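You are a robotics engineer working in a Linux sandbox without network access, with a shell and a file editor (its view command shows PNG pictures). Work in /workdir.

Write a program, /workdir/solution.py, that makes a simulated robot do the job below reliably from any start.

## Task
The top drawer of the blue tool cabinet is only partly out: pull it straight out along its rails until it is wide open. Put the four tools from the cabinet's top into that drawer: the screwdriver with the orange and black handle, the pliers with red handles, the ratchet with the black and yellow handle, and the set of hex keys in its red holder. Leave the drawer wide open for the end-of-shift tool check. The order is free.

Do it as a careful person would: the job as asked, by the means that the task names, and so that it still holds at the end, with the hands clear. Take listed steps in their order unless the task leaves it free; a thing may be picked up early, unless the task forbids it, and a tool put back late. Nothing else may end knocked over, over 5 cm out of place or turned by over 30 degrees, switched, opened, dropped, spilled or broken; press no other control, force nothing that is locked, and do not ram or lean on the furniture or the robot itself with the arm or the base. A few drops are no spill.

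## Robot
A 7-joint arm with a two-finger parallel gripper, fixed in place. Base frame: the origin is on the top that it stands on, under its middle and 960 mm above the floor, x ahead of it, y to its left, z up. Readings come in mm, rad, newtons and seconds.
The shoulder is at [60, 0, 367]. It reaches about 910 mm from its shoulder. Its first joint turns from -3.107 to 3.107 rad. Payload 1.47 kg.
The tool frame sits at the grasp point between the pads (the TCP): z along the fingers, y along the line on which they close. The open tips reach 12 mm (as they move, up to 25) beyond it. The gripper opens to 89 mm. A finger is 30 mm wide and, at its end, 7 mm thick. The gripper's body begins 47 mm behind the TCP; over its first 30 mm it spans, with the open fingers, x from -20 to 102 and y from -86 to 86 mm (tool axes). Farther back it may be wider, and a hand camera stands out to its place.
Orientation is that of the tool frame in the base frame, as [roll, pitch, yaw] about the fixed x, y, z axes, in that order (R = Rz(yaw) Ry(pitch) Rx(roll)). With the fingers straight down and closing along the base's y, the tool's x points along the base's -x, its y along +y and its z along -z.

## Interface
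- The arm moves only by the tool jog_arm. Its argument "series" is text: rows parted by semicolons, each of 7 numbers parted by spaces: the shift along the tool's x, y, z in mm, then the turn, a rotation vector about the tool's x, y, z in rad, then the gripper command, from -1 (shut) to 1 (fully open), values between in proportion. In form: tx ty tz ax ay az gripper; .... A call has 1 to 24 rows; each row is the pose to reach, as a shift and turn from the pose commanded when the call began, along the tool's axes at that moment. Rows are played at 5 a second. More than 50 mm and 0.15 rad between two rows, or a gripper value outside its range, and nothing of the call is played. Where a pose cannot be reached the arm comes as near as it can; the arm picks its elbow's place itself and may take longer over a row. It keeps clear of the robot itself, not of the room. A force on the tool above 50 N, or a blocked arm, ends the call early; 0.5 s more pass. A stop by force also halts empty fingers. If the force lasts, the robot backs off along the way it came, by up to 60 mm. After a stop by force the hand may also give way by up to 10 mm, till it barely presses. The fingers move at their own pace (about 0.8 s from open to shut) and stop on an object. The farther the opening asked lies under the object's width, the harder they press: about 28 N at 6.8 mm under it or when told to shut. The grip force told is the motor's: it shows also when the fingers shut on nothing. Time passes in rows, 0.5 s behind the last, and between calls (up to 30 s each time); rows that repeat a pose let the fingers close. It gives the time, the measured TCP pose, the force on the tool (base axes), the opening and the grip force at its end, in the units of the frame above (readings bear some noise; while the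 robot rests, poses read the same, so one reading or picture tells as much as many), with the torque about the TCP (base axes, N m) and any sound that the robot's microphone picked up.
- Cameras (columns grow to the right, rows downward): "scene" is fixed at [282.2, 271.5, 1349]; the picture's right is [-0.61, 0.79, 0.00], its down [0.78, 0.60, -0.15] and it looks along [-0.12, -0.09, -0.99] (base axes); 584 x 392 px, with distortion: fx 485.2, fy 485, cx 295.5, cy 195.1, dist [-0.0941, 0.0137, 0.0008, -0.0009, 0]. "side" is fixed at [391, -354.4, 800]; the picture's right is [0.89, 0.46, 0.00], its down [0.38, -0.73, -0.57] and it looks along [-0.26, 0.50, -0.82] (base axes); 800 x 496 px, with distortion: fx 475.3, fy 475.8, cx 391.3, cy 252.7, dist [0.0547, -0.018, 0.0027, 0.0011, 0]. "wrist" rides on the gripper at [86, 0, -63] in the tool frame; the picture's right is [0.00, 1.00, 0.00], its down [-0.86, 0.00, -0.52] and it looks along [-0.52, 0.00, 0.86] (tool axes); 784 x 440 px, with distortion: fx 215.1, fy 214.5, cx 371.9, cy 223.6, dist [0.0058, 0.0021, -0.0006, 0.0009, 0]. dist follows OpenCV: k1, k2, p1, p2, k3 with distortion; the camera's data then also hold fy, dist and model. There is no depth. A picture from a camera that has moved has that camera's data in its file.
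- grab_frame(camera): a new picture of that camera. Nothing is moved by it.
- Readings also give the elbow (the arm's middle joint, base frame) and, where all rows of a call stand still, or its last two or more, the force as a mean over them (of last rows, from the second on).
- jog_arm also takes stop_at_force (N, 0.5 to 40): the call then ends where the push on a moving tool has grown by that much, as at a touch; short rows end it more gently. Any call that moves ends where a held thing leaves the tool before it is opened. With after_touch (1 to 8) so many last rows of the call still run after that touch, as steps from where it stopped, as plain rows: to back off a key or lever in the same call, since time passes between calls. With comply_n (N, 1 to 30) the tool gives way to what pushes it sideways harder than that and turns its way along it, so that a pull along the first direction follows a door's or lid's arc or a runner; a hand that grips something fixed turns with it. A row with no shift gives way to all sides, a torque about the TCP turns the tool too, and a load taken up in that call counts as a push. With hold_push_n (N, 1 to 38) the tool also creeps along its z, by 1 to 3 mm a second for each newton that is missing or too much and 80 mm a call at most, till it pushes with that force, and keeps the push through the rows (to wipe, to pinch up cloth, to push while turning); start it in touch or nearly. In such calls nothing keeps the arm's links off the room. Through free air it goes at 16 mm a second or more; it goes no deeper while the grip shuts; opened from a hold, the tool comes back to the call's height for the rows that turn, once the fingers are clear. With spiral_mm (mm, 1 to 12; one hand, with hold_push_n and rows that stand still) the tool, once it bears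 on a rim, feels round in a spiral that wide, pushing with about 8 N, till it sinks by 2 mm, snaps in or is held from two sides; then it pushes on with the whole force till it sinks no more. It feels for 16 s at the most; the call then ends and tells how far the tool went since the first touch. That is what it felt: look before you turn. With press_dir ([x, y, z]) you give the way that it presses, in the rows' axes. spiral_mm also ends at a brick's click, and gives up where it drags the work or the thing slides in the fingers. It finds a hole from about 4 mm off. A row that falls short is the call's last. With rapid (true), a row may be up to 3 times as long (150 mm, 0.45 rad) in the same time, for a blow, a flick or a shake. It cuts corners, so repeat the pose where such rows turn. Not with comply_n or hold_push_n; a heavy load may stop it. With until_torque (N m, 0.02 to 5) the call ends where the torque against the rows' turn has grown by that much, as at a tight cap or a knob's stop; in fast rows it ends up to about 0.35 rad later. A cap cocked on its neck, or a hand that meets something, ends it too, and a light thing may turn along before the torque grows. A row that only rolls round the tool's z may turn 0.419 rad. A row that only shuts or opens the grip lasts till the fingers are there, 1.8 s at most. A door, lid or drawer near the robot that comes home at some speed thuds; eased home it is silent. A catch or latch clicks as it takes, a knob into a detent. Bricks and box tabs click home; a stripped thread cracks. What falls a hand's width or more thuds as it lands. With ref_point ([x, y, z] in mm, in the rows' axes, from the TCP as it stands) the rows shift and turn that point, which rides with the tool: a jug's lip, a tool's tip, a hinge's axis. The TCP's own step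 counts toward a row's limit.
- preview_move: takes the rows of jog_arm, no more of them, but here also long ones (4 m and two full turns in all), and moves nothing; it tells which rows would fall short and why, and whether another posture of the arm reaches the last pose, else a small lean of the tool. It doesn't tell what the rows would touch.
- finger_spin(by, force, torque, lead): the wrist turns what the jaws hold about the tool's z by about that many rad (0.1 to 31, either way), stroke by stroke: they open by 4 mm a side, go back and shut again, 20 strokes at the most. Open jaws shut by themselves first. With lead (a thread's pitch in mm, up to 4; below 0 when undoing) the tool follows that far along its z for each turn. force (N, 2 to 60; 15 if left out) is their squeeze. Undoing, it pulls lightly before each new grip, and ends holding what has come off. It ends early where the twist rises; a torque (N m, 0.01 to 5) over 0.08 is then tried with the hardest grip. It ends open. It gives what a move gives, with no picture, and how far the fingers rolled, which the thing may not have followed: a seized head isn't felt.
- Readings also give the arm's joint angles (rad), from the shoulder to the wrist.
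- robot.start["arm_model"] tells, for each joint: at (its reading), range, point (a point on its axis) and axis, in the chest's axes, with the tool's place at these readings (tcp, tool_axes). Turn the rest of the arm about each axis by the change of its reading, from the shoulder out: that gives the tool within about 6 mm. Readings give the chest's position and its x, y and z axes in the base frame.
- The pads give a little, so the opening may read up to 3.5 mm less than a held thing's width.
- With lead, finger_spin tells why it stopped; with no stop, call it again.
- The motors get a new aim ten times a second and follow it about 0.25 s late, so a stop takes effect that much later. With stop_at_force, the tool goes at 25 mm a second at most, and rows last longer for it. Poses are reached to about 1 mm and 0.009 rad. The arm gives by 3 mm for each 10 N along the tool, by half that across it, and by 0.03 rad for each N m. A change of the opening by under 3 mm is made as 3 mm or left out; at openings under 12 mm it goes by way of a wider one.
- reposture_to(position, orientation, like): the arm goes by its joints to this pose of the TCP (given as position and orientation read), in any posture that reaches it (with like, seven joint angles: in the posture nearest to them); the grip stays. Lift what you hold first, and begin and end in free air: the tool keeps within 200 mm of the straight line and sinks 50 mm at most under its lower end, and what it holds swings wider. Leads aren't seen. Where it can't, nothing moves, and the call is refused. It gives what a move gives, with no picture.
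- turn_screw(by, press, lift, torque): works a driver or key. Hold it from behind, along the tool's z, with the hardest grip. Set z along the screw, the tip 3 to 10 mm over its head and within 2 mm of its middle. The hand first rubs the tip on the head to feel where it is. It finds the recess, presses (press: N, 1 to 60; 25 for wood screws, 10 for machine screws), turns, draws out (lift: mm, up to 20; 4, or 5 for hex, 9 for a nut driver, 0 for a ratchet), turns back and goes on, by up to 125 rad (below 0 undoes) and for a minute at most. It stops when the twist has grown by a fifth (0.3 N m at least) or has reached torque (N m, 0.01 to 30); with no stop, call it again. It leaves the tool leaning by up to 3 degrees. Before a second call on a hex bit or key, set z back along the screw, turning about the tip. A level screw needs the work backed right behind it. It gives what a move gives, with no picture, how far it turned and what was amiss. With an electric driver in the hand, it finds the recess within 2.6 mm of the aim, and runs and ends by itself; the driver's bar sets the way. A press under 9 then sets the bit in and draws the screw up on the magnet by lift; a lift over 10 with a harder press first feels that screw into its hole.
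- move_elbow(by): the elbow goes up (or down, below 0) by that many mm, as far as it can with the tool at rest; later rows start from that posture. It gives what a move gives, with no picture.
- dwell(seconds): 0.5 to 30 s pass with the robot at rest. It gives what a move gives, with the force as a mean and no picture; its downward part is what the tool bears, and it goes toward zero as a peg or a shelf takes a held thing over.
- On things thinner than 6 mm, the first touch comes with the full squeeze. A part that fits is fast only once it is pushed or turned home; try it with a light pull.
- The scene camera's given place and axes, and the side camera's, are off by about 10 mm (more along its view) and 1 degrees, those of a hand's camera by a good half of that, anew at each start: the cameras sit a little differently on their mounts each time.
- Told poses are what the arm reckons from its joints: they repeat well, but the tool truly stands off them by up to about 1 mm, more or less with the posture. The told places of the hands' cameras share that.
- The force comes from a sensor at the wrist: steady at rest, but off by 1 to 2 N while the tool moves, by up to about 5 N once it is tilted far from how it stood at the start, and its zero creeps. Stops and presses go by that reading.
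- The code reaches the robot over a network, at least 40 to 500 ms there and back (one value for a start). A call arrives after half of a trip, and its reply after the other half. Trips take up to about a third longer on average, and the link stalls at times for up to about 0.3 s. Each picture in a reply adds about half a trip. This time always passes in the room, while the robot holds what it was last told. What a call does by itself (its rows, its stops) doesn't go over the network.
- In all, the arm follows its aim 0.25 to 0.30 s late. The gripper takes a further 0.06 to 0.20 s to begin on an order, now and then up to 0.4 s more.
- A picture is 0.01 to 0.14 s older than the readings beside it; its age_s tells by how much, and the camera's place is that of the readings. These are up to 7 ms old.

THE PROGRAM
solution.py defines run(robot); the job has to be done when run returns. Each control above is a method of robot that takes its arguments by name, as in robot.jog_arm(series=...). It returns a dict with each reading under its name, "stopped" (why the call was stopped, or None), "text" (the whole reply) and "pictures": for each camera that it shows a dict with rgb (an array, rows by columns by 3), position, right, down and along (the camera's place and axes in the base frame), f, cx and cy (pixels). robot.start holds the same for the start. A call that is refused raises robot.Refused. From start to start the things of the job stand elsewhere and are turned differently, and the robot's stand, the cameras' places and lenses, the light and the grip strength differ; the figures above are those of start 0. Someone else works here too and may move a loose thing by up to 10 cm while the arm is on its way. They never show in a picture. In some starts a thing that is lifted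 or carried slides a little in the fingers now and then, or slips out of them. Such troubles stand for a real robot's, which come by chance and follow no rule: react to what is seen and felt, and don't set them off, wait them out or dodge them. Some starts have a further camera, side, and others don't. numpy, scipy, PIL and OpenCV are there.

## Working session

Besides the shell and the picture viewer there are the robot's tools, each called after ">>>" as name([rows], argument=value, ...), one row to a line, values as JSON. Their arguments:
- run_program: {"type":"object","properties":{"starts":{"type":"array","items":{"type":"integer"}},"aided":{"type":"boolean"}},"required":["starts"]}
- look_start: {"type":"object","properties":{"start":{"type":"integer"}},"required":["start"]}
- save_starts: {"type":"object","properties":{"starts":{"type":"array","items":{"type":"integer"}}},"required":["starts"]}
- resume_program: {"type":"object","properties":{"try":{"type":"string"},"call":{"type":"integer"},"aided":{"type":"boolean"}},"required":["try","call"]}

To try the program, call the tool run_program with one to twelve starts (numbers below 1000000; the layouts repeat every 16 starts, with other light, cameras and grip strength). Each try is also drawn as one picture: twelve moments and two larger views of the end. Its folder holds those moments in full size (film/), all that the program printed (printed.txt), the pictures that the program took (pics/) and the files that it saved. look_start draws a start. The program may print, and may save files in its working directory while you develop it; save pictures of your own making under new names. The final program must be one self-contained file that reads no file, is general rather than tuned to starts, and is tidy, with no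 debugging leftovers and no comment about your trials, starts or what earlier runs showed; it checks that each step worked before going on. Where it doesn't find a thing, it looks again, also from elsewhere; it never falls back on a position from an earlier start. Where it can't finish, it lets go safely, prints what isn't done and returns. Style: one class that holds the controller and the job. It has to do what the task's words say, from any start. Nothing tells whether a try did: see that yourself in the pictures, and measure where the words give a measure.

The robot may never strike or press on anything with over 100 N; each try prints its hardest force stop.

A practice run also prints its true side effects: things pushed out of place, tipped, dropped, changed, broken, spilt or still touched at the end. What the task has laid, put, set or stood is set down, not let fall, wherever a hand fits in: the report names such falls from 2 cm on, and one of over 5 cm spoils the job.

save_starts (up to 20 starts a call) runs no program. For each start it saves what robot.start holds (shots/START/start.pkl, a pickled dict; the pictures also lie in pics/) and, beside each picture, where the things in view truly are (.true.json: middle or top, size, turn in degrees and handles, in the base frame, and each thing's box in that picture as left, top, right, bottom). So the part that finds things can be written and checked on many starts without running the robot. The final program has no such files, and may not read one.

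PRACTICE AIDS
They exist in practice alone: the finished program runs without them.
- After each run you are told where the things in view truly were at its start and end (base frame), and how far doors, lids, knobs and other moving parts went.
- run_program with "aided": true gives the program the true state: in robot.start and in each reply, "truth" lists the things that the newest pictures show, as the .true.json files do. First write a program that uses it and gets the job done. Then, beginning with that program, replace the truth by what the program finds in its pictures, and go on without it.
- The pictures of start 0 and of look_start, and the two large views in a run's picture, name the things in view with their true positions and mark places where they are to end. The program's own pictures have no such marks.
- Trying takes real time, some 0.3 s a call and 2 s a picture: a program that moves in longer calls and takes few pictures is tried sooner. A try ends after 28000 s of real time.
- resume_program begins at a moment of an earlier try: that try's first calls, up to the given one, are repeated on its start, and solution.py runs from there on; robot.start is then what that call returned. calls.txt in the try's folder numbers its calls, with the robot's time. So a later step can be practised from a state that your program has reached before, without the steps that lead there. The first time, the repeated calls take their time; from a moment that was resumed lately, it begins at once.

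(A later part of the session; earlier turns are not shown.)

```bash
cd /workdir && wc -l dev/main.py dev/probe.py && cat dev/main.py
```

```text
  687 dev/main.py
   53 dev/probe.py
  740 total
"""Pull the tool cabinet's top drawer wide open and lay the four tools from the cabinet's top into it.

Lengths are in mm and angles in rad. A pose is a 4 x 4 matrix, in the base frame unless said otherwise.
The cabinet's frame has its origin on the mat, at the middle of the top's front edge, with x along that
edge and y the way the drawer opens. A tool's frame has its origin on the surface under the tool's
middle, with x toward its working end.
"""
import itertools
from collections import namedtuple

import cv2
import numpy as np
from scipy.ndimage import maximum_filter1d
from scipy.optimize import least_squares
from scipy.spatial.transform import Rotation

# The cabinet.
TOP_HALF, TOP_DEPTH = 340.0, 460.0
RIM_WIDTH, RIM_Z = 8.0, 10.0
DRAWER_HALF, DRAWER_FLOOR_Z, DRAWER_FRONT_Z = 288.0, -108.0, -30.0
FRONT_THICKNESS, HANDLE_DEPTH = 15.0, 39.0
WIDE_OPEN = 370.0

# The robot.
SHOULDER = np.array([60.0, 0.0, 0.0])
STAND_LOW, STAND_HIGH = (-137, -137, 60), (137, 212, 1000)
FULLY_OPEN = 88.8
MAX_TWIST = 2.1

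# The tools. A bar is (colour, x0, y0, x1, y1, width) as seen from above; a grip is (x, width), best first.
Shape = namedtuple("Shape", "name height middle_z max_roll grips bars")
SHAPES = (
    Shape("screwdriver", 32, 15, 0.3, ((-48, 33), (-62, 33), (-34, 32)),
          (("orange", -102, 0, -80, 0, 31), ("black", -80, 0, -24, 0, 33), ("orange", -24, 0, 0, 0, 25),
           ("steel", 0, 0, 98, 0, 6))),
    Shape("ratchet", 32, 13, 0.3, ((-8, 25), (-24, 27), (-42, 29)),
          (("yellow", -100, 0, -80, 0, 28), ("black", -80, 0, -21, 0, 29), ("yellow", -21, 0, 5, 0, 23),
           ("steel", 5, 0, 68, 0, 11), ("steel", 68, 0, 100, 0, 28))),
    Shape("pliers", 17, 8, 0.1, ((-12, 52), (-30, 55), (-50, 56)),
          (("red", -87, 20, -35, 21, 13), ("red", -35, 21, 14, 13, 14), ("red", -87, -20, -35, -21, 13),
           ("red", -35, -21, 14, -13, 14), ("steel", 28, 0, 84, 0, 21))),
    Shape("hex keys", 28, 22, 0.3, ((0, 36), (16, 36), (-16, 36), (32, 36), (-32, 36)),
          (("red", -52, 15.5, 52, 15.5, 6), ("red", -52, -15.5, 52, -15.5, 6), ("yellow", -48, -8, 33, -8, 8),
           ("steel", -48, 4, 15, 4, 15))),
)
COLOURS = ("red", "orange", "yellow", "steel")
MIN_SCORE = 0.45

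Sighting = namedtuple("Sighting", "shape place score")
Grasp = namedtuple("Grasp", "hand opening width tool_in_hand")


def pose(position=(0, 0, 0), turn=(0, 0, 0)):
    """The pose at a position, turned by roll, pitch and yaw."""
    matrix = np.eye(4)
    matrix[:3, :3] = Rotation.from_euler("xyz", turn).as_matrix()
    matrix[:3, 3] = position
    return matrix


def flat(x=0.0, y=0.0, z=0.0, yaw=0.0):
    return pose((x, y, z), (0, 0, yaw))


def fingers_down(x, y, z, yaw):
    return pose((x, y, z), (np.pi, 0, yaw))


def raised(frame, height):
    return flat(z=height) @ frame


def moved(frame, points):
    return np.asarray(points, float) @ frame[:3, :3].T + frame[:3, 3]


def inverse(frame):
    return np.linalg.inv(frame)


def distance(a, b):
    return np.linalg.norm(a[:3, 3] - b[:3, 3])


def wrap(angle):
    return (angle + np.pi) % (2 * np.pi) - np.pi


def heading(frame):
    return np.arctan2(frame[1, 0], frame[0, 0])


def bearing(frame):
    return np.arctan2(frame[1, 3] - SHOULDER[1], frame[0, 3] - SHOULDER[0])


def twist(hand):
    """How far the hand's camera side is turned from pointing away from the arm's base."""
    return wrap(heading(hand) - bearing(hand))


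def drawn_out(hand, radius):
    """The same pose, shifted away from the arm's base until it is at least that far from it."""
    shift = max(0.0, radius - np.linalg.norm((hand[:3, 3] - SHOULDER)[:2]))
    return flat(shift * np.cos(bearing(hand)), shift * np.sin(bearing(hand))) @ hand


def lattice(xs, ys, zs):
    return np.array(list(itertools.product(xs, ys, zs)), float)


def tip_reach(opening):
    """How far the fingertips stand out beyond the TCP."""
    return np.interp(opening, (0, 18, 31, 44, 58, 71, 89), (24.5, 25.3, 25.0, 23.7, 21.6, 18.5, 12.3))


def hand_outline(opening):
    """Points on the fingers, the gripper's body and its camera, in the hand's frame."""
    parts = [lattice([-62], [-17, 0, 17], [-80, -125]), lattice([72, 88, 104], [-18, 0, 18], [-58, -100])]
    for back, thickness in (0, 0), (0, 7), (10, 9), (20, 12), (35, 20), (47, 26), (58, 31), (70, 37), (82, 42):
        side = opening / 2 + thickness
        parts.append(lattice(np.linspace(-15, 15, 5), [-side, side], [tip_reach(opening) - back]))
    for back, half in (47, 25), (62, 29), (77, 33), (100, 38), (130, 38):
        parts.append(lattice([-half, half], np.linspace(-42, 42, 7), [-back]))
        parts.append(lattice([-15, 0, 15], [-52, 52], [-back]))
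    return np.vstack(parts)


def bar_frames(shape):
    """For each bar of a tool: its colour, frame, length and width."""
    for colour, x0, y0, x1, y1, width in shape.bars:
        yield colour, flat(x0, y0, 0, np.arctan2(y1 - y0, x1 - x0)), np.hypot(x1 - x0, y1 - y0), width


def tool_outline(shape):
    """Points on a tool, in its own frame."""
    return np.vstack([moved(frame, lattice(np.linspace(0, length, int(length / 8) + 2), [-width / 2, width / 2],
                                           [0, shape.height]))
                      for _, frame, length, width in bar_frames(shape)])


def box(frame, low, high, margin):
    return inverse(frame), np.subtract(low, margin), np.add(high, margin)


def clearance(points, boxes):
    """The least gap between points and boxes; below zero where a point lies inside one."""
    gaps = []
    for into_box, low, high in boxes:
        local = moved(into_box, points)
        gaps.append(np.maximum(low - local, local - high).max(-1).min())
    return min(gaps, default=np.inf)


def camera_pose(picture):
    frame = pose(picture["position"])
    frame[:3, :3] = np.column_stack([picture["right"], picture["down"], picture["along"]])
    return frame


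def rectify(picture, image, camera, frame, xs, ys):
    """An image laid out like the picture, resampled on the grid xs, ys of a frame's plane; NaN where unseen."""
    grid = np.stack([*np.meshgrid(xs, ys), np.zeros((len(ys), len(xs)))], -1)
    x, y, z = np.moveaxis(moved(inverse(camera) @ frame, grid), -1, 0)
    x, y = x / np.maximum(z, 1), y / np.maximum(z, 1)
    k1, k2, p1, p2, k3 = picture.get("dist", np.zeros(5))
    r2 = x * x + y * y
    radial = 1 + k1 * r2 + k2 * r2 ** 2 + k3 * r2 ** 3
    u = picture["cx"] + picture["f"] * (x * radial + 2 * p1 * x * y + p2 * (r2 + 2 * x * x))
    v = picture["cy"] + picture.get("fy", picture["f"]) * (y * radial + 2 * p2 * x * y + p1 * (r2 + 2 * y * y))
    outside = (z < 1) | (np.sqrt(r2) > 0.65 * np.hypot(*image.shape[:2]) / picture["f"])
    u[outside] = v[outside] = -10
    return cv2.remap(image.astype(np.float32), u.astype(np.float32), v.astype(np.float32), cv2.INTER_LINEAR,
                     borderValue=(np.nan,) * 4)


def blueness(rgb):
    red, _, blue = np.moveaxis(rgb.astype(np.float32), -1, 0)
    return np.clip((blue - red) / (blue + 40) - 0.1, 0, 1)


def guess_cabinet(picture):
    """The cabinet's rough pose: where its blue rim and drawer front fit best round the robot's stand."""
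    step = 4
    span = np.arange(-1000, 1001, step)
    view = np.nan_to_num(rectify(picture, blueness(picture["rgb"]), camera_pose(picture), flat(z=RIM_Z), span, span))
    lines = cv2.morphologyEx(view, cv2.MORPH_TOPHAT, np.ones((9, 9)))
    lines = cv2.GaussianBlur(np.clip(lines / 0.15, 0, 1), (0, 0), 1.5)
    half, depth, mid = int((TOP_HALF - RIM_WIDTH / 2) / step), int((TOP_DEPTH - RIM_WIDTH) / step), len(span) // 2
    rows, cols = np.ogrid[mid:mid + depth, mid - half:mid + half]
    best, cabinet = -1, None
    for degrees in range(360):
        turned = cv2.warpAffine(lines, cv2.getRotationMatrix2D((mid, mid), degrees, 1), lines.shape)
        across, along = cv2.blur(turned, (2 * half, 1)), cv2.blur(turned, (1, depth))
        front = maximum_filter1d(across[:, cols[0]], 80, axis=0)[rows[:, 0] + 52]
        score = (across[rows, cols] + across[rows - depth, cols] + 0.5 * front
                 + along[rows - depth // 2, cols - half] + along[rows - depth // 2, cols + half])
        if score.max() > best:
            row, col = np.unravel_index(score.argmax(), score.shape)
            best = score.max()
            cabinet = flat(yaw=np.radians(degrees)) @ flat((col - half) * step, row * step + RIM_WIDTH / 2)
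    return cabinet


def blue_edge(picture, camera, frame, half_length, low, high):
    """Points of a frame's plane, between y = low and high, at which the blue paint ends toward +y."""
    xs, ys = np.arange(-half_length, half_length, 8.0), np.arange(low, high, 0.5)
    rgb = picture["rgb"].astype(np.float32)
    paint = (rgb[..., 2] - rgb[..., 0]) * (blueness(rgb) > 0)
    points = []
    for x, profile in zip(xs, rectify(picture, paint, camera, frame, xs, ys).T):
        peak = np.nan_to_num(profile).max()
        if peak > 30:
            end = np.flatnonzero(profile > 0.45 * peak)[-1]
            if end + 8 < len(ys) and np.isfinite(profile[end + 8]):
                points.append((x, ys[end], 0))
    return np.reshape(points, (-1, 3))


def fit_rim(pictures, cabinet):
    """Fit the cabinet's pose and the hand camera's mounting error to the rim in hand pictures.

    Returns both, or None where the pictures don't show enough of the rim.
    """
    sides = [(flat(0, 0, RIM_Z), TOP_HALF), (flat(0, -TOP_DEPTH, RIM_Z, np.pi), TOP_HALF),
             (flat(TOP_HALF, -TOP_DEPTH / 2, RIM_Z, -np.pi / 2), TOP_DEPTH / 2),
             (flat(-TOP_HALF, -TOP_DEPTH / 2, RIM_Z, np.pi / 2), TOP_DEPTH / 2)]
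    likely_error = np.array([200, 200, 0.2, 5, 5, 8, 0.01, 0.01, 0.01])

    def unpack(values):
        return cabinet @ flat(values[0], values[1], 0, values[2]), pose(values[3:6], values[6:])

    def misses(values):
        fitted, mount = unpack(values)
        for told, side, rays in edges:
            camera = inverse(fitted @ side) @ told @ mount
            turned = rays @ camera[:3, :3].T
            yield (camera[1, 3] - camera[2, 3] * turned[:, 1] / turned[:, 2]) * turned[:, 2] ** 2

    def residuals(values):
        return np.concatenate([*misses(values), 2 * values / likely_error])

    best = np.zeros(9)
    for reach in 60, 20, 12:
        fitted, mount = unpack(best)
        edges = []
        for picture, (side, half_length) in itertools.product(pictures, sides):
            camera = camera_pose(picture) @ mount
            if (inverse(fitted @ side) @ camera)[1, 3] < 0:
                points = blue_edge(picture, camera, fitted @ side, half_length - 10, -reach, reach)
                rays = moved(inverse(camera) @ fitted @ side, points)
                edges.append((camera_pose(picture), side, rays / np.linalg.norm(rays, axis=1, keepdims=True)))
        best = least_squares(residuals, best, x_scale=likely_error, loss="soft_l1", f_scale=reach / 20).x
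    fits = [np.sum(np.abs(miss) < 2) for miss in misses(best)]
    seen_sides = sum(sum(n for n, edge in zip(fits, edges) if edge[1] is side) > 25 for side, _ in sides)
    return unpack(best) if seen_sides >= 3 else None


def ramp(value, low, high):
    return np.clip((value - low) / (high - low), 0, 1)


def colour_shares(rgb):
    """How much each pixel of a view of a dark surface belongs to each of COLOURS."""
    seen = np.isfinite(rgb[..., 0])
    hsv = cv2.cvtColor(np.nan_to_num(rgb) / 255, cv2.COLOR_RGB2HSV)
    hue, saturation, value = (hsv[..., 0] + 90) % 360 - 90, hsv[..., 1], hsv[..., 2]
    ground = np.median(value[seen]) if seen.any() else 1.0
    vivid = ramp(saturation * value, 0.08, 0.18) * ramp(saturation, 0.12, 0.24)
    red = vivid * ramp(hue, -35, -20) * ramp(hue, 18, 9)
    orange = vivid * ramp(hue, 8, 16) * ramp(hue, 43, 34)
    yellow = vivid * ramp(hue, 32, 41) * ramp(hue, 85, 70)
    steel = ramp(value, ground + 0.08, ground + 0.3) * (1 - np.maximum.reduce([red, orange, yellow]))
    return np.dstack([red, orange, yellow, steel]).astype(np.float32)


def template(shape):
    """Weights at 1 mm a pixel that reward each bar's colour and punish that colour close by."""
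    span = np.arange(-120, 121)
    grid = np.stack([*np.meshgrid(span, span), np.zeros((len(span), len(span)))], -1)
    masks = []
    for colour, frame, length, width in bar_frames(shape):
        local = moved(inverse(frame), grid)
        masks.append((colour, (np.abs(local[..., 0] - length / 2) <= length / 2) & (np.abs(local[..., 1]) <= width / 2)))
    weights = np.zeros((len(span), len(span), len(COLOURS)), np.float32)
    coloured = [(colour, mask) for colour, mask in masks if colour in COLOURS]
    for colour, mask in coloured:
        alike = np.any([other for name, other in coloured if name == colour], axis=0)
        near = cv2.distanceTransform((~mask).astype(np.uint8), cv2.DIST_L2, 3) < 12
        near &= cv2.distanceTransform((~alike).astype(np.uint8), cv2.DIST_L2, 3) > 2
        weights[..., COLOURS.index(colour)] += (mask / mask.sum() - near / near.sum()) / len(coloured)
    return weights


def match(picture, camera, shape, frame, half_size, step, angles):
    """The best sighting of a tool whose middle lies within half_size of a frame on the surface under it."""
    weights = cv2.GaussianBlur(template(shape), (0, 0), step / 2)[::step, ::step] * step ** 2
    mid = len(weights) // 2
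    xs, ys = (step * np.arange(-(int(half / step) + mid), int(half / step) + mid + 1) for half in half_size)
    shares = colour_shares(rectify(picture, picture["rgb"], camera, raised(frame, shape.middle_z), xs, ys))
    best = Sighting(shape, frame, -1.0)
    for angle in angles:
        turned = cv2.warpAffine(weights, cv2.getRotationMatrix2D((mid, mid), -np.degrees(angle), 1), weights.shape[:2])
        _, score, _, (col, row) = cv2.minMaxLoc(cv2.matchTemplate(shares, turned, cv2.TM_CCORR))
        if score > best.score:
            best = Sighting(shape, frame @ flat(xs[col + mid], ys[row + mid], 0, angle), score)
    return best


def find_tool(picture, camera, shape, frame, half_size):
    """Search a rectangle of a surface for a tool, coarsely and then finely."""
    rough = match(picture, camera, shape, frame, half_size, 3, np.radians(np.arange(0, 360, 5)))
    return match(picture, camera, shape, rough.place, (8, 8), 1, np.radians(np.arange(-5, 6)))


class DrawerJob:
    """Drives the arm through the job."""

    def __init__(self, robot):
        self.robot = robot
        self.note(robot.start)
        self.opening = FULLY_OPEN
        self.mount = np.eye(4)
        self.cabinet = None
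        self.drawer_out = None
        self.seen = {}
        self.stowed = set()
        self.picked_at = None

    # Moving

    def note(self, reply):
        self.hand = pose(reply["position"], reply["orientation"])
        self.joints = np.array(reply["joint angles"])
        self.width = reply["gripper_width"]
        return reply

    def route(self, *goals, step=40):
< truncated lines 343-395 >
...bove the cabinet, with the elbow up."""
        view = self.cabinet @ view
        goals = [view]
        if self.hand[2, 3] < 90:
            goals.insert(0, drawn_out(raised(self.hand, 100 - self.hand[2, 3]), 270))
        self.move(*goals)
        if abs(self.joints[4]) > 0.35:
            self.note(self.robot.move_elbow(by=300))
        if abs(self.joints[4]) > 1 or abs(self.joints[0] - bearing(view)) > 1.5:
            self.note(self.robot.reposture_to(
                position=list(view[:3, 3]), orientation=list(Rotation.from_matrix(view[:3, :3]).as_euler("xyz")),
                like=[bearing(view), 0.0, 0.0, 2.5, 0.0, 0.7, -twist(view)]))

    # Seeing

    def picture(self, camera="wrist"):
        return self.robot.grab_frame(camera=camera)["pictures"][camera]

    def find_cabinet(self):
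        """Guess the cabinet's pose from afar, then measure it with the hand camera from three directions."""
        for attempt, camera in enumerate([*self.robot.start["pictures"]] * 2):
            self.cabinet = guess_cabinet(self.picture(camera) if attempt else self.robot.start["pictures"]["scene"])
            pictures = []
            for yaw in np.array([-1.5, 0, 1.5]) * np.sign(self.joints[6] or 1):
                self.go_to_view(fingers_down(215, -215, 220, yaw))
                pictures.append(self.picture())
            fit = fit_rim(pictures, self.cabinet)
            if fit:
                self.cabinet, self.mount = fit
                if any(self.measure_drawer(picture) for picture in pictures):
                    return
        raise RuntimeError("the cabinet and its drawer weren't found")

    def measure_drawer(self, picture):
        """Update how far the drawer's front stands out of the cabinet; returns whether the picture shows it."""
        camera = camera_pose(picture) @ self.mount
        edge = blue_edge(picture, camera, raised(self.cabinet, DRAWER_FRONT_Z), DRAWER_HALF, 20, WIDE_OPEN + 50)[:, 1]
        if len(edge) < 20 or np.sum(np.abs(edge - np.median(edge)) < 3) < max(20, len(edge) / 2):
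            return False
        self.drawer_out = np.median(edge)
        return True

    def top_area(self):
        return self.cabinet @ flat(0, -TOP_DEPTH / 2), (TOP_HALF, TOP_DEPTH / 2)

    def drawer_area(self):
        depth = self.drawer_out - FRONT_THICKNESS
        return self.cabinet @ flat(0, depth / 2, DRAWER_FLOOR_Z), (DRAWER_HALF, depth / 2)

    def spot(self, picture, shapes, frame, half_size):
        """Record where the picture shows these tools in an area; returns the names of those it shows."""
        found = set()
        for shape in shapes:
            sighting = find_tool(picture, camera_pose(picture) @ self.mount, shape, frame, half_size)
            if sighting.score > MIN_SCORE:
                self.seen[shape.name] = sighting
                found.add(shape.name)
        return found

    def search(self, shapes, views, area):
        """Look from one view after another until all these tools are found; returns the names found."""
        found = set()
        for view in views:
            self.go_to_view(view)
            found |= self.spot(self.picture(), [shape for shape in shapes if shape.name not in found], *area)
            if len(found) == len(shapes):
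                break
        return found

    def search_top(self, shapes):
        views = [fingers_down(215, -215, 220, 0), fingers_down(200, -140, 200, 1.0), fingers_down(190, -330, 200, -1.2)]
        return self.search(shapes, views, self.top_area())

    def search_drawer(self, shapes):
        views = [fingers_down(60, 180, 120, 0), fingers_down(130, 200, 120, 1.3), fingers_down(-50, 230, 120, 1.6)]
        return self.search(shapes, views, self.drawer_area())

    # Planning

    def obstacles(self, but=None):
        """Boxes round the robot's stand, the cabinet, the drawer and the tools, each with room to spare."""
        inner, front = TOP_HALF - RIM_WIDTH, self.drawer_out - FRONT_THICKNESS
        fixed = [((-TOP_HALF, -TOP_DEPTH, -900), (TOP_HALF, 0, -6), 3),
                 ((-TOP_HALF, -RIM_WIDTH, 0), (TOP_HALF, 0, RIM_Z), 2),
                 ((-TOP_HALF, -TOP_DEPTH, 0), (TOP_HALF, RIM_WIDTH - TOP_DEPTH, RIM_Z), 2),
                 ((inner, -TOP_DEPTH, 0), (TOP_HALF, 0, RIM_Z), 2),
                 ((-TOP_HALF, -TOP_DEPTH, 0), (-inner, 0, RIM_Z), 2),
                 ((DRAWER_HALF, 0, -200), (TOP_HALF, front, DRAWER_FRONT_Z), 4),
                 ((-TOP_HALF, 0, -200), (-DRAWER_HALF, front, DRAWER_FRONT_Z), 4),
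                 ((-TOP_HALF, front, -200), (TOP_HALF, self.drawer_out + HANDLE_DEPTH, DRAWER_FRONT_Z), 4)]
        boxes = [box(np.eye(4), STAND_LOW, STAND_HIGH, 12)] + [box(self.cabinet, *part) for part in fixed]
        return boxes + self.tool_boxes(but, 2.5)

    def tool_boxes(self, but, margin):
        return [box(place @ frame, (0, -width / 2, 0), (length, width / 2, shape.height), margin)
                for shape, place, _ in self.seen.values() if shape.name != but
                for _, frame, length, width in bar_frames(shape)]

    def grasps(self, name):
        """Ways to pinch a tool across its length with the hand clear of everything, the plainest first."""
        shape, place, _ = self.seen[name]
        boxes = self.obstacles()
        options = []
        for (rank, (x, width)), flip, pitch, roll, (gap, shift) in itertools.product(
                enumerate(shape.grips), (0, np.pi), (0, 0.17, -0.17, 0.35, -0.35, 0.5, -0.5), (0, 0.13, -0.13, 0.26, -0.26),
                ((26, 0), (14, 0), (20, 6), (20, -6), (8, 0))):
            hand = place @ fingers_down(x, 0, 0, flip)
            if abs(roll) <= shape.max_roll and abs(twist(hand)) < MAX_TWIST:
                cost = (0.12 * rank + abs(pitch) + 3 * abs(roll) + 1.2 / gap + 0.01 * abs(shift)
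                        + 0.06 * abs(twist(hand)) + 0.03 * abs(wrap(heading(hand) - heading(self.hand))))
                options.append((cost, x, width, flip, pitch, roll, gap, shift))
        for _, x, width, flip, pitch, roll, gap, shift in sorted(options):
            hand = place @ flat(x, 0, shape.middle_z, flip) @ pose(turn=(np.pi + roll, pitch, 0))
            hand = hand @ flat(z=shape.middle_z - tip_reach(width))
            outline = hand_outline(width + gap)
            lowest = moved(hand, np.vstack([outline, hand_outline(width)]))[:, 2].min()
            hand = raised(hand, place[2, 3] + 2 - lowest)
            shifted = place @ flat(y=shift) @ inverse(place) @ hand
            if all(clearance(moved(raised(shifted, height), outline), boxes) > 0 for height in (0, 12, 25)):
                yield Grasp(shifted, width + gap, width, inverse(hand) @ place)

    @staticmethod
    def viewpoint(grasp):
        return drawn_out(raised(grasp.hand, 100), 270)

    def choose_grasp(self, name):
        for grasp in itertools.islice(self.grasps(name), 0, 60, 1):
            above = raised(grasp.hand, 42)
            if self.in_reach(self.viewpoint(grasp), above, grasp.hand, above, opening=grasp.opening):
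                return grasp
        return None

    def carries(self, name, grasp):
        """Ways to take a gripped tool to a free place in the drawer, as goals that end on the drawer's floor."""
        tool = moved(grasp.tool_in_hand, tool_outline(self.seen[name].shape))
        load = np.vstack([tool, hand_outline(grasp.width)])
        boxes, neighbours = self.obstacles(but=name), self.tool_boxes(name, 25)
        floor, _ = self.drawer_area()
        lift = 45
        above = raised(grasp.hand, lift)
        for x in 185, 95, 5, -85, -175, 140, 50, -40, -130:
            ends = [floor @ flat(x, 0, 0, yaw) @ inverse(grasp.tool_in_hand) for yaw in (np.pi / 2, -np.pi / 2)]
            for end in sorted(ends, key=lambda hand: abs(twist(hand))):
                if (abs(twist(end)) > MAX_TWIST or clearance(moved(end, tool), neighbours) < 0
                        or clearance(moved(end, hand_outline(grasp.width + 20)), boxes) < 0):
                    continue
                over = raised(end, above[2, 3] - end[2, 3])
                for via in [], [drawn_out(above, 290)], [drawn_out(above, 290), self.over_front(over)]:
                    goals = [above, *via, over, end]
                    path = self.route(*goals, step=15)[lift // 15 + 1:]
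                    if clearance(np.vstack([moved(point, load) for point in path]), boxes) > 0:
                        yield goals

    def over_front(self, hand):
        """The same hand at the same height, over the front of the cabinet's top and well away from the stand."""
        shifted = hand.copy()
        shifted[:2, 3] = moved(self.cabinet, (170, -130, 0))[:2]
        return shifted

    # The job

    def open_drawer(self):
        """Pinch the handle and the drawer's front from above and draw them out to the rails' stop."""
        thickness = FRONT_THICKNESS + HANDLE_DEPTH
        for force in 10, 20, 30:
            y = self.drawer_out + HANDLE_DEPTH - thickness / 2
            grips = [self.cabinet @ fingers_down(x, y, DRAWER_FRONT_Z - 5, yaw)
                     for x in (0, 50, 100, 150) for yaw in (0, np.pi)]
            stand = [box(np.eye(4), STAND_LOW, STAND_HIGH, 60)]
            self.opening = FULLY_OPEN
            for grip in grips:
                end = self.cabinet @ flat(y=WIDE_OPEN + 30 - self.drawer_out) @ inverse(self.cabinet) @ grip
                if (max(abs(twist(grip)), abs(twist(end))) < MAX_TWIST
                        and clearance(moved(grip, hand_outline(FULLY_OPEN)), stand) > 0
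                        and self.in_reach(raised(grip, 150), grip, end, opening=FULLY_OPEN)):
                    break
            else:
                raise RuntimeError("the drawer's handle is out of reach")
            self.move(raised(grip, 150), raised(grip, 35))
            if not self.feel(grip, 8):
                self.set_fingers(0)
                if abs(self.width - thickness) < 8:
                    self.feel(end, force)
                self.set_fingers(thickness + 24)
            self.move(raised(self.hand, 100))
            self.opening = FULLY_OPEN
            if self.drawer_is_wide_open():
                return
        raise RuntimeError("the drawer doesn't come wide open")

    def drawer_is_wide_open(self):
        for view in fingers_down(60, 180, 120, 0), fingers_down(130, 60, 150, -0.6), fingers_down(170, -60, 200, -1.2):
            self.go_to_view(view)
            if self.measure_drawer(self.picture()):
                return self.drawer_out > WIDE_OPEN - 10
        raise RuntimeError("the drawer's front can't be seen")

    def still_there(self, name, tolerance):
        """Look at a tool again from close by; returns whether it lies where it was last seen."""
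        shape, place, _ = self.seen[name]
        if not self.spot(self.picture(), [shape], place, (130, 130)):
            raise RuntimeError(f"the {name} went out of sight")
        change = inverse(place) @ self.seen[name].place
        return np.linalg.norm(change[:2, 3]) < tolerance and abs(np.sin(heading(change))) < tolerance / 70

    def pick(self, name):
        """Shut the fingers on a tool; returns the grasp."""
        for _ in range(4):
            grasp = self.choose_grasp(name)
            if grasp is None:
                raise RuntimeError(f"there is no room to grip the {name}")
            self.opening = FULLY_OPEN
            self.move(self.viewpoint(grasp))
            if not self.still_there(name, 25):
                continue
            grasp = self.choose_grasp(name)
            if grasp is None:
                continue
            self.opening = grasp.opening
            self.move(raised(grasp.hand, 42))
            self.feel(grasp.hand, 5)
            if distance(self.hand, grasp.hand) < 5 and self.still_there(name, 10):
                self.set_fingers(0)
                if abs(self.width - grasp.width) < 10:
                    self.picked_at = self.hand
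                    return grasp
                self.set_fingers(grasp.opening)
            self.move(raised(grasp.hand, 42), self.viewpoint(grasp))
            self.still_there(name, 10)
        raise RuntimeError(f"the {name} couldn't be gripped")

    def let_go(self):
        self.set_fingers(self.width + 18)
        self.picked_at = None
        self.move(raised(self.hand, 42))

    def stow(self, name):
        """Take a tool to the drawer, set it down on the floor and see that it lies there."""
        grasp = self.pick(name)
        for goals in itertools.islice(self.carries(name, grasp), 12):
            if self.in_reach(*goals, opening=grasp.width):
                break
        else:
            raise RuntimeError(f"there is no clear way to the drawer for the {name}")
        *way, end = goals
        self.move(way[0], step=12)
        self.move(*way[1:], raised(end, 45), step=25)
        if not self.feel(raised(end, -8), 6) or distance(self.hand, end) > 15:
            raise RuntimeError(f"the {name} didn't come down on the drawer's floor")
        self.let_go()
        self.opening = FULLY_OPEN
        self.move(raised(end, 130))
        if not self.spot(self.picture(), [self.seen[name].shape], *self.drawer_area()):
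            raise RuntimeError(f"the {name} isn't to be seen in the drawer")
        self.stowed.add(name)

    def recover(self):
        """Set down whatever is held and lift the hand clear."""
        if self.picked_at is not None and self.width > 5:
            above = raised(self.picked_at, 45)
            self.play(self.route(raised(self.hand, max(0, above[2, 3] - self.hand[2, 3])), above, step=20))
            self.feel(raised(self.hand, -200), 6)
            self.let_go()
        self.picked_at = None
        self.play(self.route(raised(self.hand, max(0, 70 - self.hand[2, 3]))))

    def stow_tools(self):
        for _ in range(12):
            left = [shape for shape in SHAPES if shape.name not in self.stowed]
            if not left:
                return
            found = self.search_top(left)
            if not found:
                raise RuntimeError("a tool isn't on the cabinet's top")
            name = max(found, key=lambda tool: (inverse(self.cabinet) @ self.seen[tool].place)[1, 3])
            try:
                self.stow(name)
            except (RuntimeError, self.robot.Refused) as trouble:
                print(f"Trying again: {trouble}.")
                self.recover()

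    def run(self):
        try:
            self.find_cabinet()
            self.open_drawer()
            self.stow_tools()
            missing = {shape.name for shape in SHAPES} - self.search_drawer(SHAPES)
            if not self.drawer_is_wide_open():
                self.open_drawer()
            print(f"Not in the drawer: {', '.join(sorted(missing))}." if missing else "Done.")
        except (RuntimeError, self.robot.Refused) as trouble:
            print(f"Not done: {trouble}.")
            self.recover()


def run(robot):
    DrawerJob(robot).run()
```

```bash
cd /workdir && cat dev/probe.py && cat dev/lib.py && ls runs
```

```text
# ---- practice wrapper (not part of the final program) ----
import pickle as _pickle, time as _time
_NAMES = {"screwdriver": "cross screwdriver", "hex keys": "hex key set", "pliers": "pliers", "ratchet": "ratchet"}
class _Spy:
    def __init__(s, robot):
        s.r = robot; s.start = robot.start; s.Refused = robot.Refused; s.n = 0; s.truth = {}; s.t = 0; s.log = []; s.see(robot.start)
    def see(s, rep):
        for t in rep.get("truth", []): s.truth[t["name"]] = t
    def __getattr__(s, name):
        def call(**kw):
            try: rep = getattr(s.r, name)(**kw)
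            except s.r.Refused as e:
                print("  REFUSED", name, e); raise
            s.n += 1; s.see(rep)
            if name == "preview_move":
                if "short" in rep["text"]: print(f"  {s.n} preview:", rep["text"][18:110])
            elif name != "grab_frame":
                s.t = rep["time_s"]
                extra = [l for l in rep["text"].split("\n") if l.split(":")[0] not in ("time_s","position","orientation","contact_force","torque","gripper_width","finger_force","joint angles","elbow","chest position","chest axes","joints allow a turn about the tool's z of")]
                extra = " ".join(extra).replace("the force on the tool changed by as much as was asked; the commanded pose now lies on the row's line, as far along as the tool got", "TOUCH")
                print(f"  {s.n} {name[:4]} t{s.t:.0f}", np.round(rep["position"]).astype(int), "q", np.round(rep["joint angles"], 1), "F", np.round(rep["contact_force"], 1), "w", rep["gripper_width"], extra)
            return rep
        return call
_find_tool = find_tool
def find_tool(picture, camera, shape, frame, half_size):
    s = _find_tool(picture, camera, shape, frame, half_size); t = _job.robot.truth.get(_NAMES[shape.name]); e = ""
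    if t:
        T = flat(*t["centre"], np.radians(t["yaw"])); D = inverse(T) @ s.place
        e = f"err {D[0,3]:.1f} {D[1,3]:.1f} {np.degrees(heading(D)):.1f} truez {t['centre'][2]} tilt {t.get('tilt')}"
    print(f"  {_job.robot.n} see {shape.name} {s.score:.2f}", s.place[:3, 3].round(), f"{np.degrees(heading(s.place)):.0f}", e)
    return s
class _Job(DrawerJob):
    def measure_drawer(s, picture):
        ok = super().measure_drawer(picture); d = s.robot.truth.get("top tool cabinet drawer")
        print("  drawer", ok, s.drawer_out, d and d["now"]); return ok
    def find_cabinet(s):
        super().find_cabinet()
        print("CAB", s.cabinet[:2, 3].round(1), round(np.degrees(heading(s.cabinet)), 2), "mount", s.mount[:3, 3].round(1), np.degrees(Rotation.from_matrix(s.mount[:3, :3]).as_rotvec()).round(2))
    def choose_grasp(s, name):
        g = super().choose_grasp(name)
        if g is not None:
            D = inverse(s.seen[name].place) @ g.hand
            print("  grasp", name, D[:3, 3].round(1), Rotation.from_matrix(D[:3, :3] @ np.diag([1, -1, -1])).as_euler("xyz").round(2), "open", g.opening, "twist", round(twist(g.hand), 2))
        return g
    def stow(s, name):
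        print("STOW", name); return super().stow(name)
def run(robot):
    global _job
    np.set_printoptions(suppress=True, linewidth=200)
    _job = _Job(_Spy(robot)); _job.run()
    print("cpu", round(_time.process_time(), 1))
import pickle,json,glob,cv2,numpy as np
def load(i): return pickle.load(open(f'/workdir/shots/{i}/start.pkl','rb'))
def truth(i):
    th={}
    for f in glob.glob(f'/workdir/shots/{i}/pics/*.true.json'):
        for t in json.load(open(f))['things']: th[t['name']]=t
    return th
def loadpic(path):
    p=json.load(open(path[:-4]+'.json')); p['rgb']=cv2.imread(path)[:,:,::-1].copy(); return p
def project(p,P):
    P=np.asarray(P,float); d=P-np.asarray(p['position'])
    z=d@np.asarray(p['along']); z=np.where(z>1,z,np.nan)
    x=d@np.asarray(p['right'])/z; y=d@np.asarray(p['down'])/z
    k1,k2,p1,p2,k3=p.get('dist',[0]*5); r2=x*x+y*y
    s=1+k1*r2+k2*r2**2+k3*r2**3
    u=p['f']*(x*s+2*p1*x*y+p2*(r2+2*x*x))+p['cx']; v=p.get('fy',p['f'])*(y*s+p1*(r2+2*y*y)+2*p2*x*y)+p['cy']
    return np.stack([u,v],-1)
def ray(p,uv):
    K=np.array([[p['f'],0,p['cx']],[0,p.get('fy',p['f']),p['cy']],[0,0,1]])
    n=cv2.undistortPoints(np.asarray(uv,float).reshape(-1,1,2),K,np.asarray(p['dist'],float)).reshape(-1,2)
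    return n[:,:1]*np.asarray(p['right'])+n[:,1:]*np.asarray(p['down'])+np.asarray(p['along'])
def onplane(p,uv,z):
    r=ray(p,uv); o=np.asarray(p['position']); return o+r*((z-o[2])/r[:,2:])
def ortho(p,z,x0,x1,y0,y1,res=1.0,T=None):
    xs=np.arange(x0,x1,res); ys=np.arange(y1,y0,-res)
    X,Y=np.meshgrid(xs,ys); P=np.stack([X,Y,np.full_like(X,z,dtype=float)],-1)
    if T is not None: P=P@T[:3,:3].T+T[:3,3]
    uv=np.nan_to_num(project(p,P),nan=-1).astype(np.float32)
    return cv2.remap(p['rgb'],uv[...,0],uv[...,1],cv2.INTER_CUBIC)
def grid(im,x0,y1,res,step=100):
    im=im.copy(); h,w=im.shape[:2]
    for x in range(int(np.ceil(x0/step))*step,int(x0+w*res),step):
        c=int((x-x0)/res); im[::4,c]=(0,255,0); cv2.putText(im,str(x),(c+2,10),0,0.35,(0,255,0),1)
    for y in range(int(y1//step)*step,int(y1-h*res),-step):
        r=int((y1-y)/res); im[r,::4]=(0,255,0); cv2.putText(im,str(y),(2,r+10),0,0.35,(0,255,0),1)
    return im
def gam(im,g=0.6): return (255*(im/255.)**g).astype(np.uint8)
def save(name,im): cv2.imwrite(f'/workdir/pics/{name}.png',im[:,:,::-1])
def tile(ims,n):
    ims=list(ims)
    while len(ims)%n: ims.append(np.zeros_like(ims[0]))
    return np.vstack([np.hstack(ims[r:r+n]) for r in range(0,len(ims),n)])
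def cabT(i):
    d=truth(i)['top tool cabinet drawer']; a=np.array(d['axis']);a/=np.linalg.norm(a); b=np.array([a[1],-a[0],0]); h=np.array(d['handles'][0]);h[2]=0
    T=np.eye(4);T[:3,0]=b;T[:3,1]=a;T[:3,3]=h; return T
002_start0
003_start0
004_start0
007_start0
008_start0
```

```bash
cd /workdir && sed -n 335,400p dev/main.py
```

```text
        self.width = reply["gripper_width"]
        return reply

    def route(self, *goals, step=40):
        """Poses in straight lines from the hand through the goals, turning the way that spares the last joint."""
        path, here = [], self.hand
        yaw = bearing(here) - self.joints[6] + wrap(twist(here) + self.joints[6])
        for goal in goals:
            turn = bearing(goal) + twist(goal) - yaw
            lean = Rotation.from_matrix((inverse(flat(yaw=turn) @ here) @ goal)[:3, :3]).as_rotvec()
            count = int(max(distance(here, goal) / step, (abs(turn) + np.linalg.norm(lean)) / 0.13)) + 1
            for share in np.arange(1, count + 1) / count:
                point = flat(yaw=share * turn) @ here
                point[:3, :3] = point[:3, :3] @ Rotation.from_rotvec(share * lean).as_matrix()
                point[:3, 3] = here[:3, 3] + share * (goal[:3, 3] - here[:3, 3])
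                path.append(point)
            here, yaw = goal, yaw + turn
        return path

    def series(self, path, opening):
        rows = []
        for point in path:
            offset = inverse(self.hand) @ point
            row = [*offset[:3, 3], *Rotation.from_matrix(offset[:3, :3]).as_rotvec(), 2 * opening / FULLY_OPEN - 1]
            rows.append(" ".join(f"{value:.4f}" for value in row))
        return "; ".join(rows)

    def play(self, path, **options):
        """Follow a path; returns why the arm stopped early, or None."""
        for first in range(0, len(path), 20):
            series = self.series(path[first:first + 20], self.opening)
            stopped = self.note(self.robot.jog_arm(series=series, **options))["stopped"]
            if stopped:
                return stopped
        return None

    def move(self, *goals, step=40):
        stopped = self.play(self.route(*goals, step=step))
        if stopped or distance(self.hand, goals[-1]) > 10:
            raise RuntimeError(f"the hand didn't arrive ({stopped})")

    def feel(self, goal, force):
        """Go slowly toward a goal; returns whether something stopped the hand on the way."""
        return self.play(self.route(goal, step=8), stop_at_force=force) is not None

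    def set_fingers(self, opening):
        self.opening = min(opening, FULLY_OPEN)
        self.play([self.hand])

    def in_reach(self, *goals, opening):
        path = self.route(*goals)
        corners = {index for index, point in enumerate(path) if any(np.allclose(point, goal) for goal in goals)}
        rows = [path[index] for index in sorted(corners | set(range(0, len(path), len(path) // 16 + 1)))]
        return "would fall short" not in self.robot.preview_move(series=self.series(rows, opening))["text"]

    def go_to_view(self, view):
        """Bring the empty hand to a pose high above the cabinet, with the elbow up."""
        view = self.cabinet @ view
        goals = [view]
        if self.hand[2, 3] < 90:
            goals.insert(0, drawn_out(raised(self.hand, 100 - self.hand[2, 3]), 270))
        self.move(*goals)
        if abs(self.joints[4]) > 0.35:
            self.note(self.robot.move_elbow(by=300))
        if abs(self.joints[4]) > 1 or abs(self.joints[0] - bearing(view)) > 1.5:
            self.note(self.robot.reposture_to(
```

>>> run_program(starts=[0], aided=true)

```text
start 0: the program ran to its end; ended at 192 s after 99 calls; force stops 0; side effects: none; picture: runs/009_start0/film.png
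truly, at the start (base frame, mm): top tool cabinet drawer middle [200.0, 209.0, -88.0], slid to 130.0 (shut 0.0, open 375.0); cross screwdriver middle [471.0, 94.0, 15.0], turned -112.0 degrees; pliers middle [247.0, 97.0, 8.0], turned -160.0 degrees; ratchet middle [390.0, -120.0, 16.0], turned 129.0 degrees; hex key set middle [259.0, -118.0, 14.0], turned 88.0 degrees
truly, at the end (base frame, mm): top tool cabinet drawer middle [200.0, 454.0, -88.0], slid to 375.0 (shut 0.0, open 375.0); cross screwdriver middle [382.0, 391.0, -93.0], turned -89.0 degrees; top tool cabinet drawer inside top [200.0, 364.0, -108.0], turned -180.0 degrees; pliers middle [284.0, 392.0, -100.0], turned -90.0 degrees; ratchet middle [112.0, 390.0, -92.0], turned -90.0 degrees; hex key set middle [201.0, 390.0, -94.0], turned -89.0 degrees
truly, parts that move: top tool cabinet drawer slides from 0 (shut) to 375 (open) mm: 130 at the start, 130 to 375 on the way, 375 at the end; second tool cabinet drawer slides from 0 (shut) to 375 (open) mm: 0 at the start, 0 to 0 on the way, 0 at the end; third tool cabinet drawer slides from 0 (shut) to 375 (open) mm: 0 at the start, 0 to 0 on the way, 0 at the end
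jog_ t150 [417  -3 221] q [-0.5 -0.2  0.5  2.6  0.2  0.8 -0.2] F [0.  0.3 1. ] w 88.8 
  76 see ratchet 0.63 [ 393. -120.    0.] 130 err -1.9 -2.6 0.5 truez 16.0 tilt 0
STOW ratchet
  grasp ratchet [-8.  -0.  27.1] [0.   0.   3.14] open 51 twist -0.52
  78 jog_ t154 [ 399 -126  128] q [-0.8  0.1  0.4  2.6 -0.1  0.4  0.6] F [0.8 0.  0.2] w 88.8 
  79 see ratchet 0.69 [ 389. -118.    0.] 130 err 2.1 -0.5 0.5 truez 16.0 tilt 0
  grasp ratchet [-8.   0.  27.1] [0.   0.   3.14] open 51 twist -0.53
  81 jog_ t156 [ 393 -124   68] q [-0.7  0.3  0.3  2.6 -0.3  0.2  0.8] F [ 0.1 -0.2  0.6] w 50.7 
  82 jog_ t159 [ 395 -124   27] q [-0.6  0.5  0.1  2.6 -0.5  0.1  0.9] F [0.8 0.3 0.8] w 50.7 
  83 see ratchet 0.57 [ 388. -117.    0.] 130 err 3.1 -0.5 0.5 truez 16.0 tilt 0
  84 jog_ t161 [ 394 -124   28] q [-0.6  0.5  0.1  2.6 -0.5  0.1  0.9] F [ 0.3 -0.4  1.1] w 22.9 mean force: [0.54, 0.03, 0.9]
  86 jog_ t163 [ 395 -124   72] q [-0.7  0.3  0.3  2.6 -0.3  0.2  0.8] F [ 0.2 -0.3 -2.3] w 22.9 
  87 jog_ t168 [370  81  72] q [-0.7  0.4  0.8  2.7 -0.9  0.3 -0.7] F [ 0.3  0.4 -1.9] w 22.9 
  88 jog_ t173 [112 395   5] q [ 0.6  0.8  0.6  2.3 -1.2  0.4  0.8] F [ 0.   0.3 -1.8] w 22.9 
  89 jog_ t174 [111 396 -35] q [ 0.7  0.9  0.5  2.2 -1.4  0.4  0.8] F [ 0.5 -0.1 -2. ] w 22.9 
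  90 jog_ t177 [112 396 -80] q [ 0.8  1.   0.4  2.1 -1.5  0.4  0.9] F [ 0.4  0.  -1.9] w 22.9 stopped in row 7: TOUCH
  91 jog_ t179 [112 396 -80] q [ 0.8  1.   0.4  2.1 -1.5  0.4  0.9] F [0.2 0.2 0.1] w 41.1 mean force: [0.28, 0.17, -0.29]
  92 jog_ t180 [111 395 -39] q [ 0.7  0.9  0.5  2.2 -1.4  0.4  0.9] F [0.3 0.2 0.2] w 41.1 
  93 jog_ t181 [112 396  49] q [ 0.6  0.6  0.8  2.4 -1.   0.5  0.6] F [-0.1  0.4  0.3] w 88.4 
  94 see ratchet 0.70 [ 113.  390. -108.] -88 err 0.2 0.8 1.5 truez -92.0 tilt 0
  95 jog_ t186 [257 390 119] q [ 0.4  0.4  0.7  2.4 -0.5  0.5  1.4] F [ 0.5 -0.3  0.1] w 88.4 
  96 move t187 [257 390 120] q [ 0.6  0.3  0.5  2.4 -0.3  0.5  1.3] F [0.6 0.3 0.7] w 88.4 out of reach, approached as far as the arm can: row 1
  97 see screwdriver 0.68 [ 382.  395. -108.] -89 err -4.2 -0.2 -0.5 truez -93.0 tilt 0
  97 see ratchet 0.74 [ 112.  391. -108.] -89 err -0.8 -0.2 0.5 truez -92.0 tilt 0
  97 see pliers 0.93 [ 291.  390. -108.] -89 err 1.6 6.8 0.5 truez -100.0 tilt 1
  97 see hex keys 0.74 [ 199.  389. -108.] -89 err 1.4 -2.2 -0.5 truez -94.0 tilt 0
  98 jog_ t191 [257 390 120] q [ 0.6  0.3  0.5  2.4 -0.3  0.5  1.3] F [0.7 0.4 0.7] w 88.4 
  drawer True 374.5 375.0
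Done.
cpu 19.4
```

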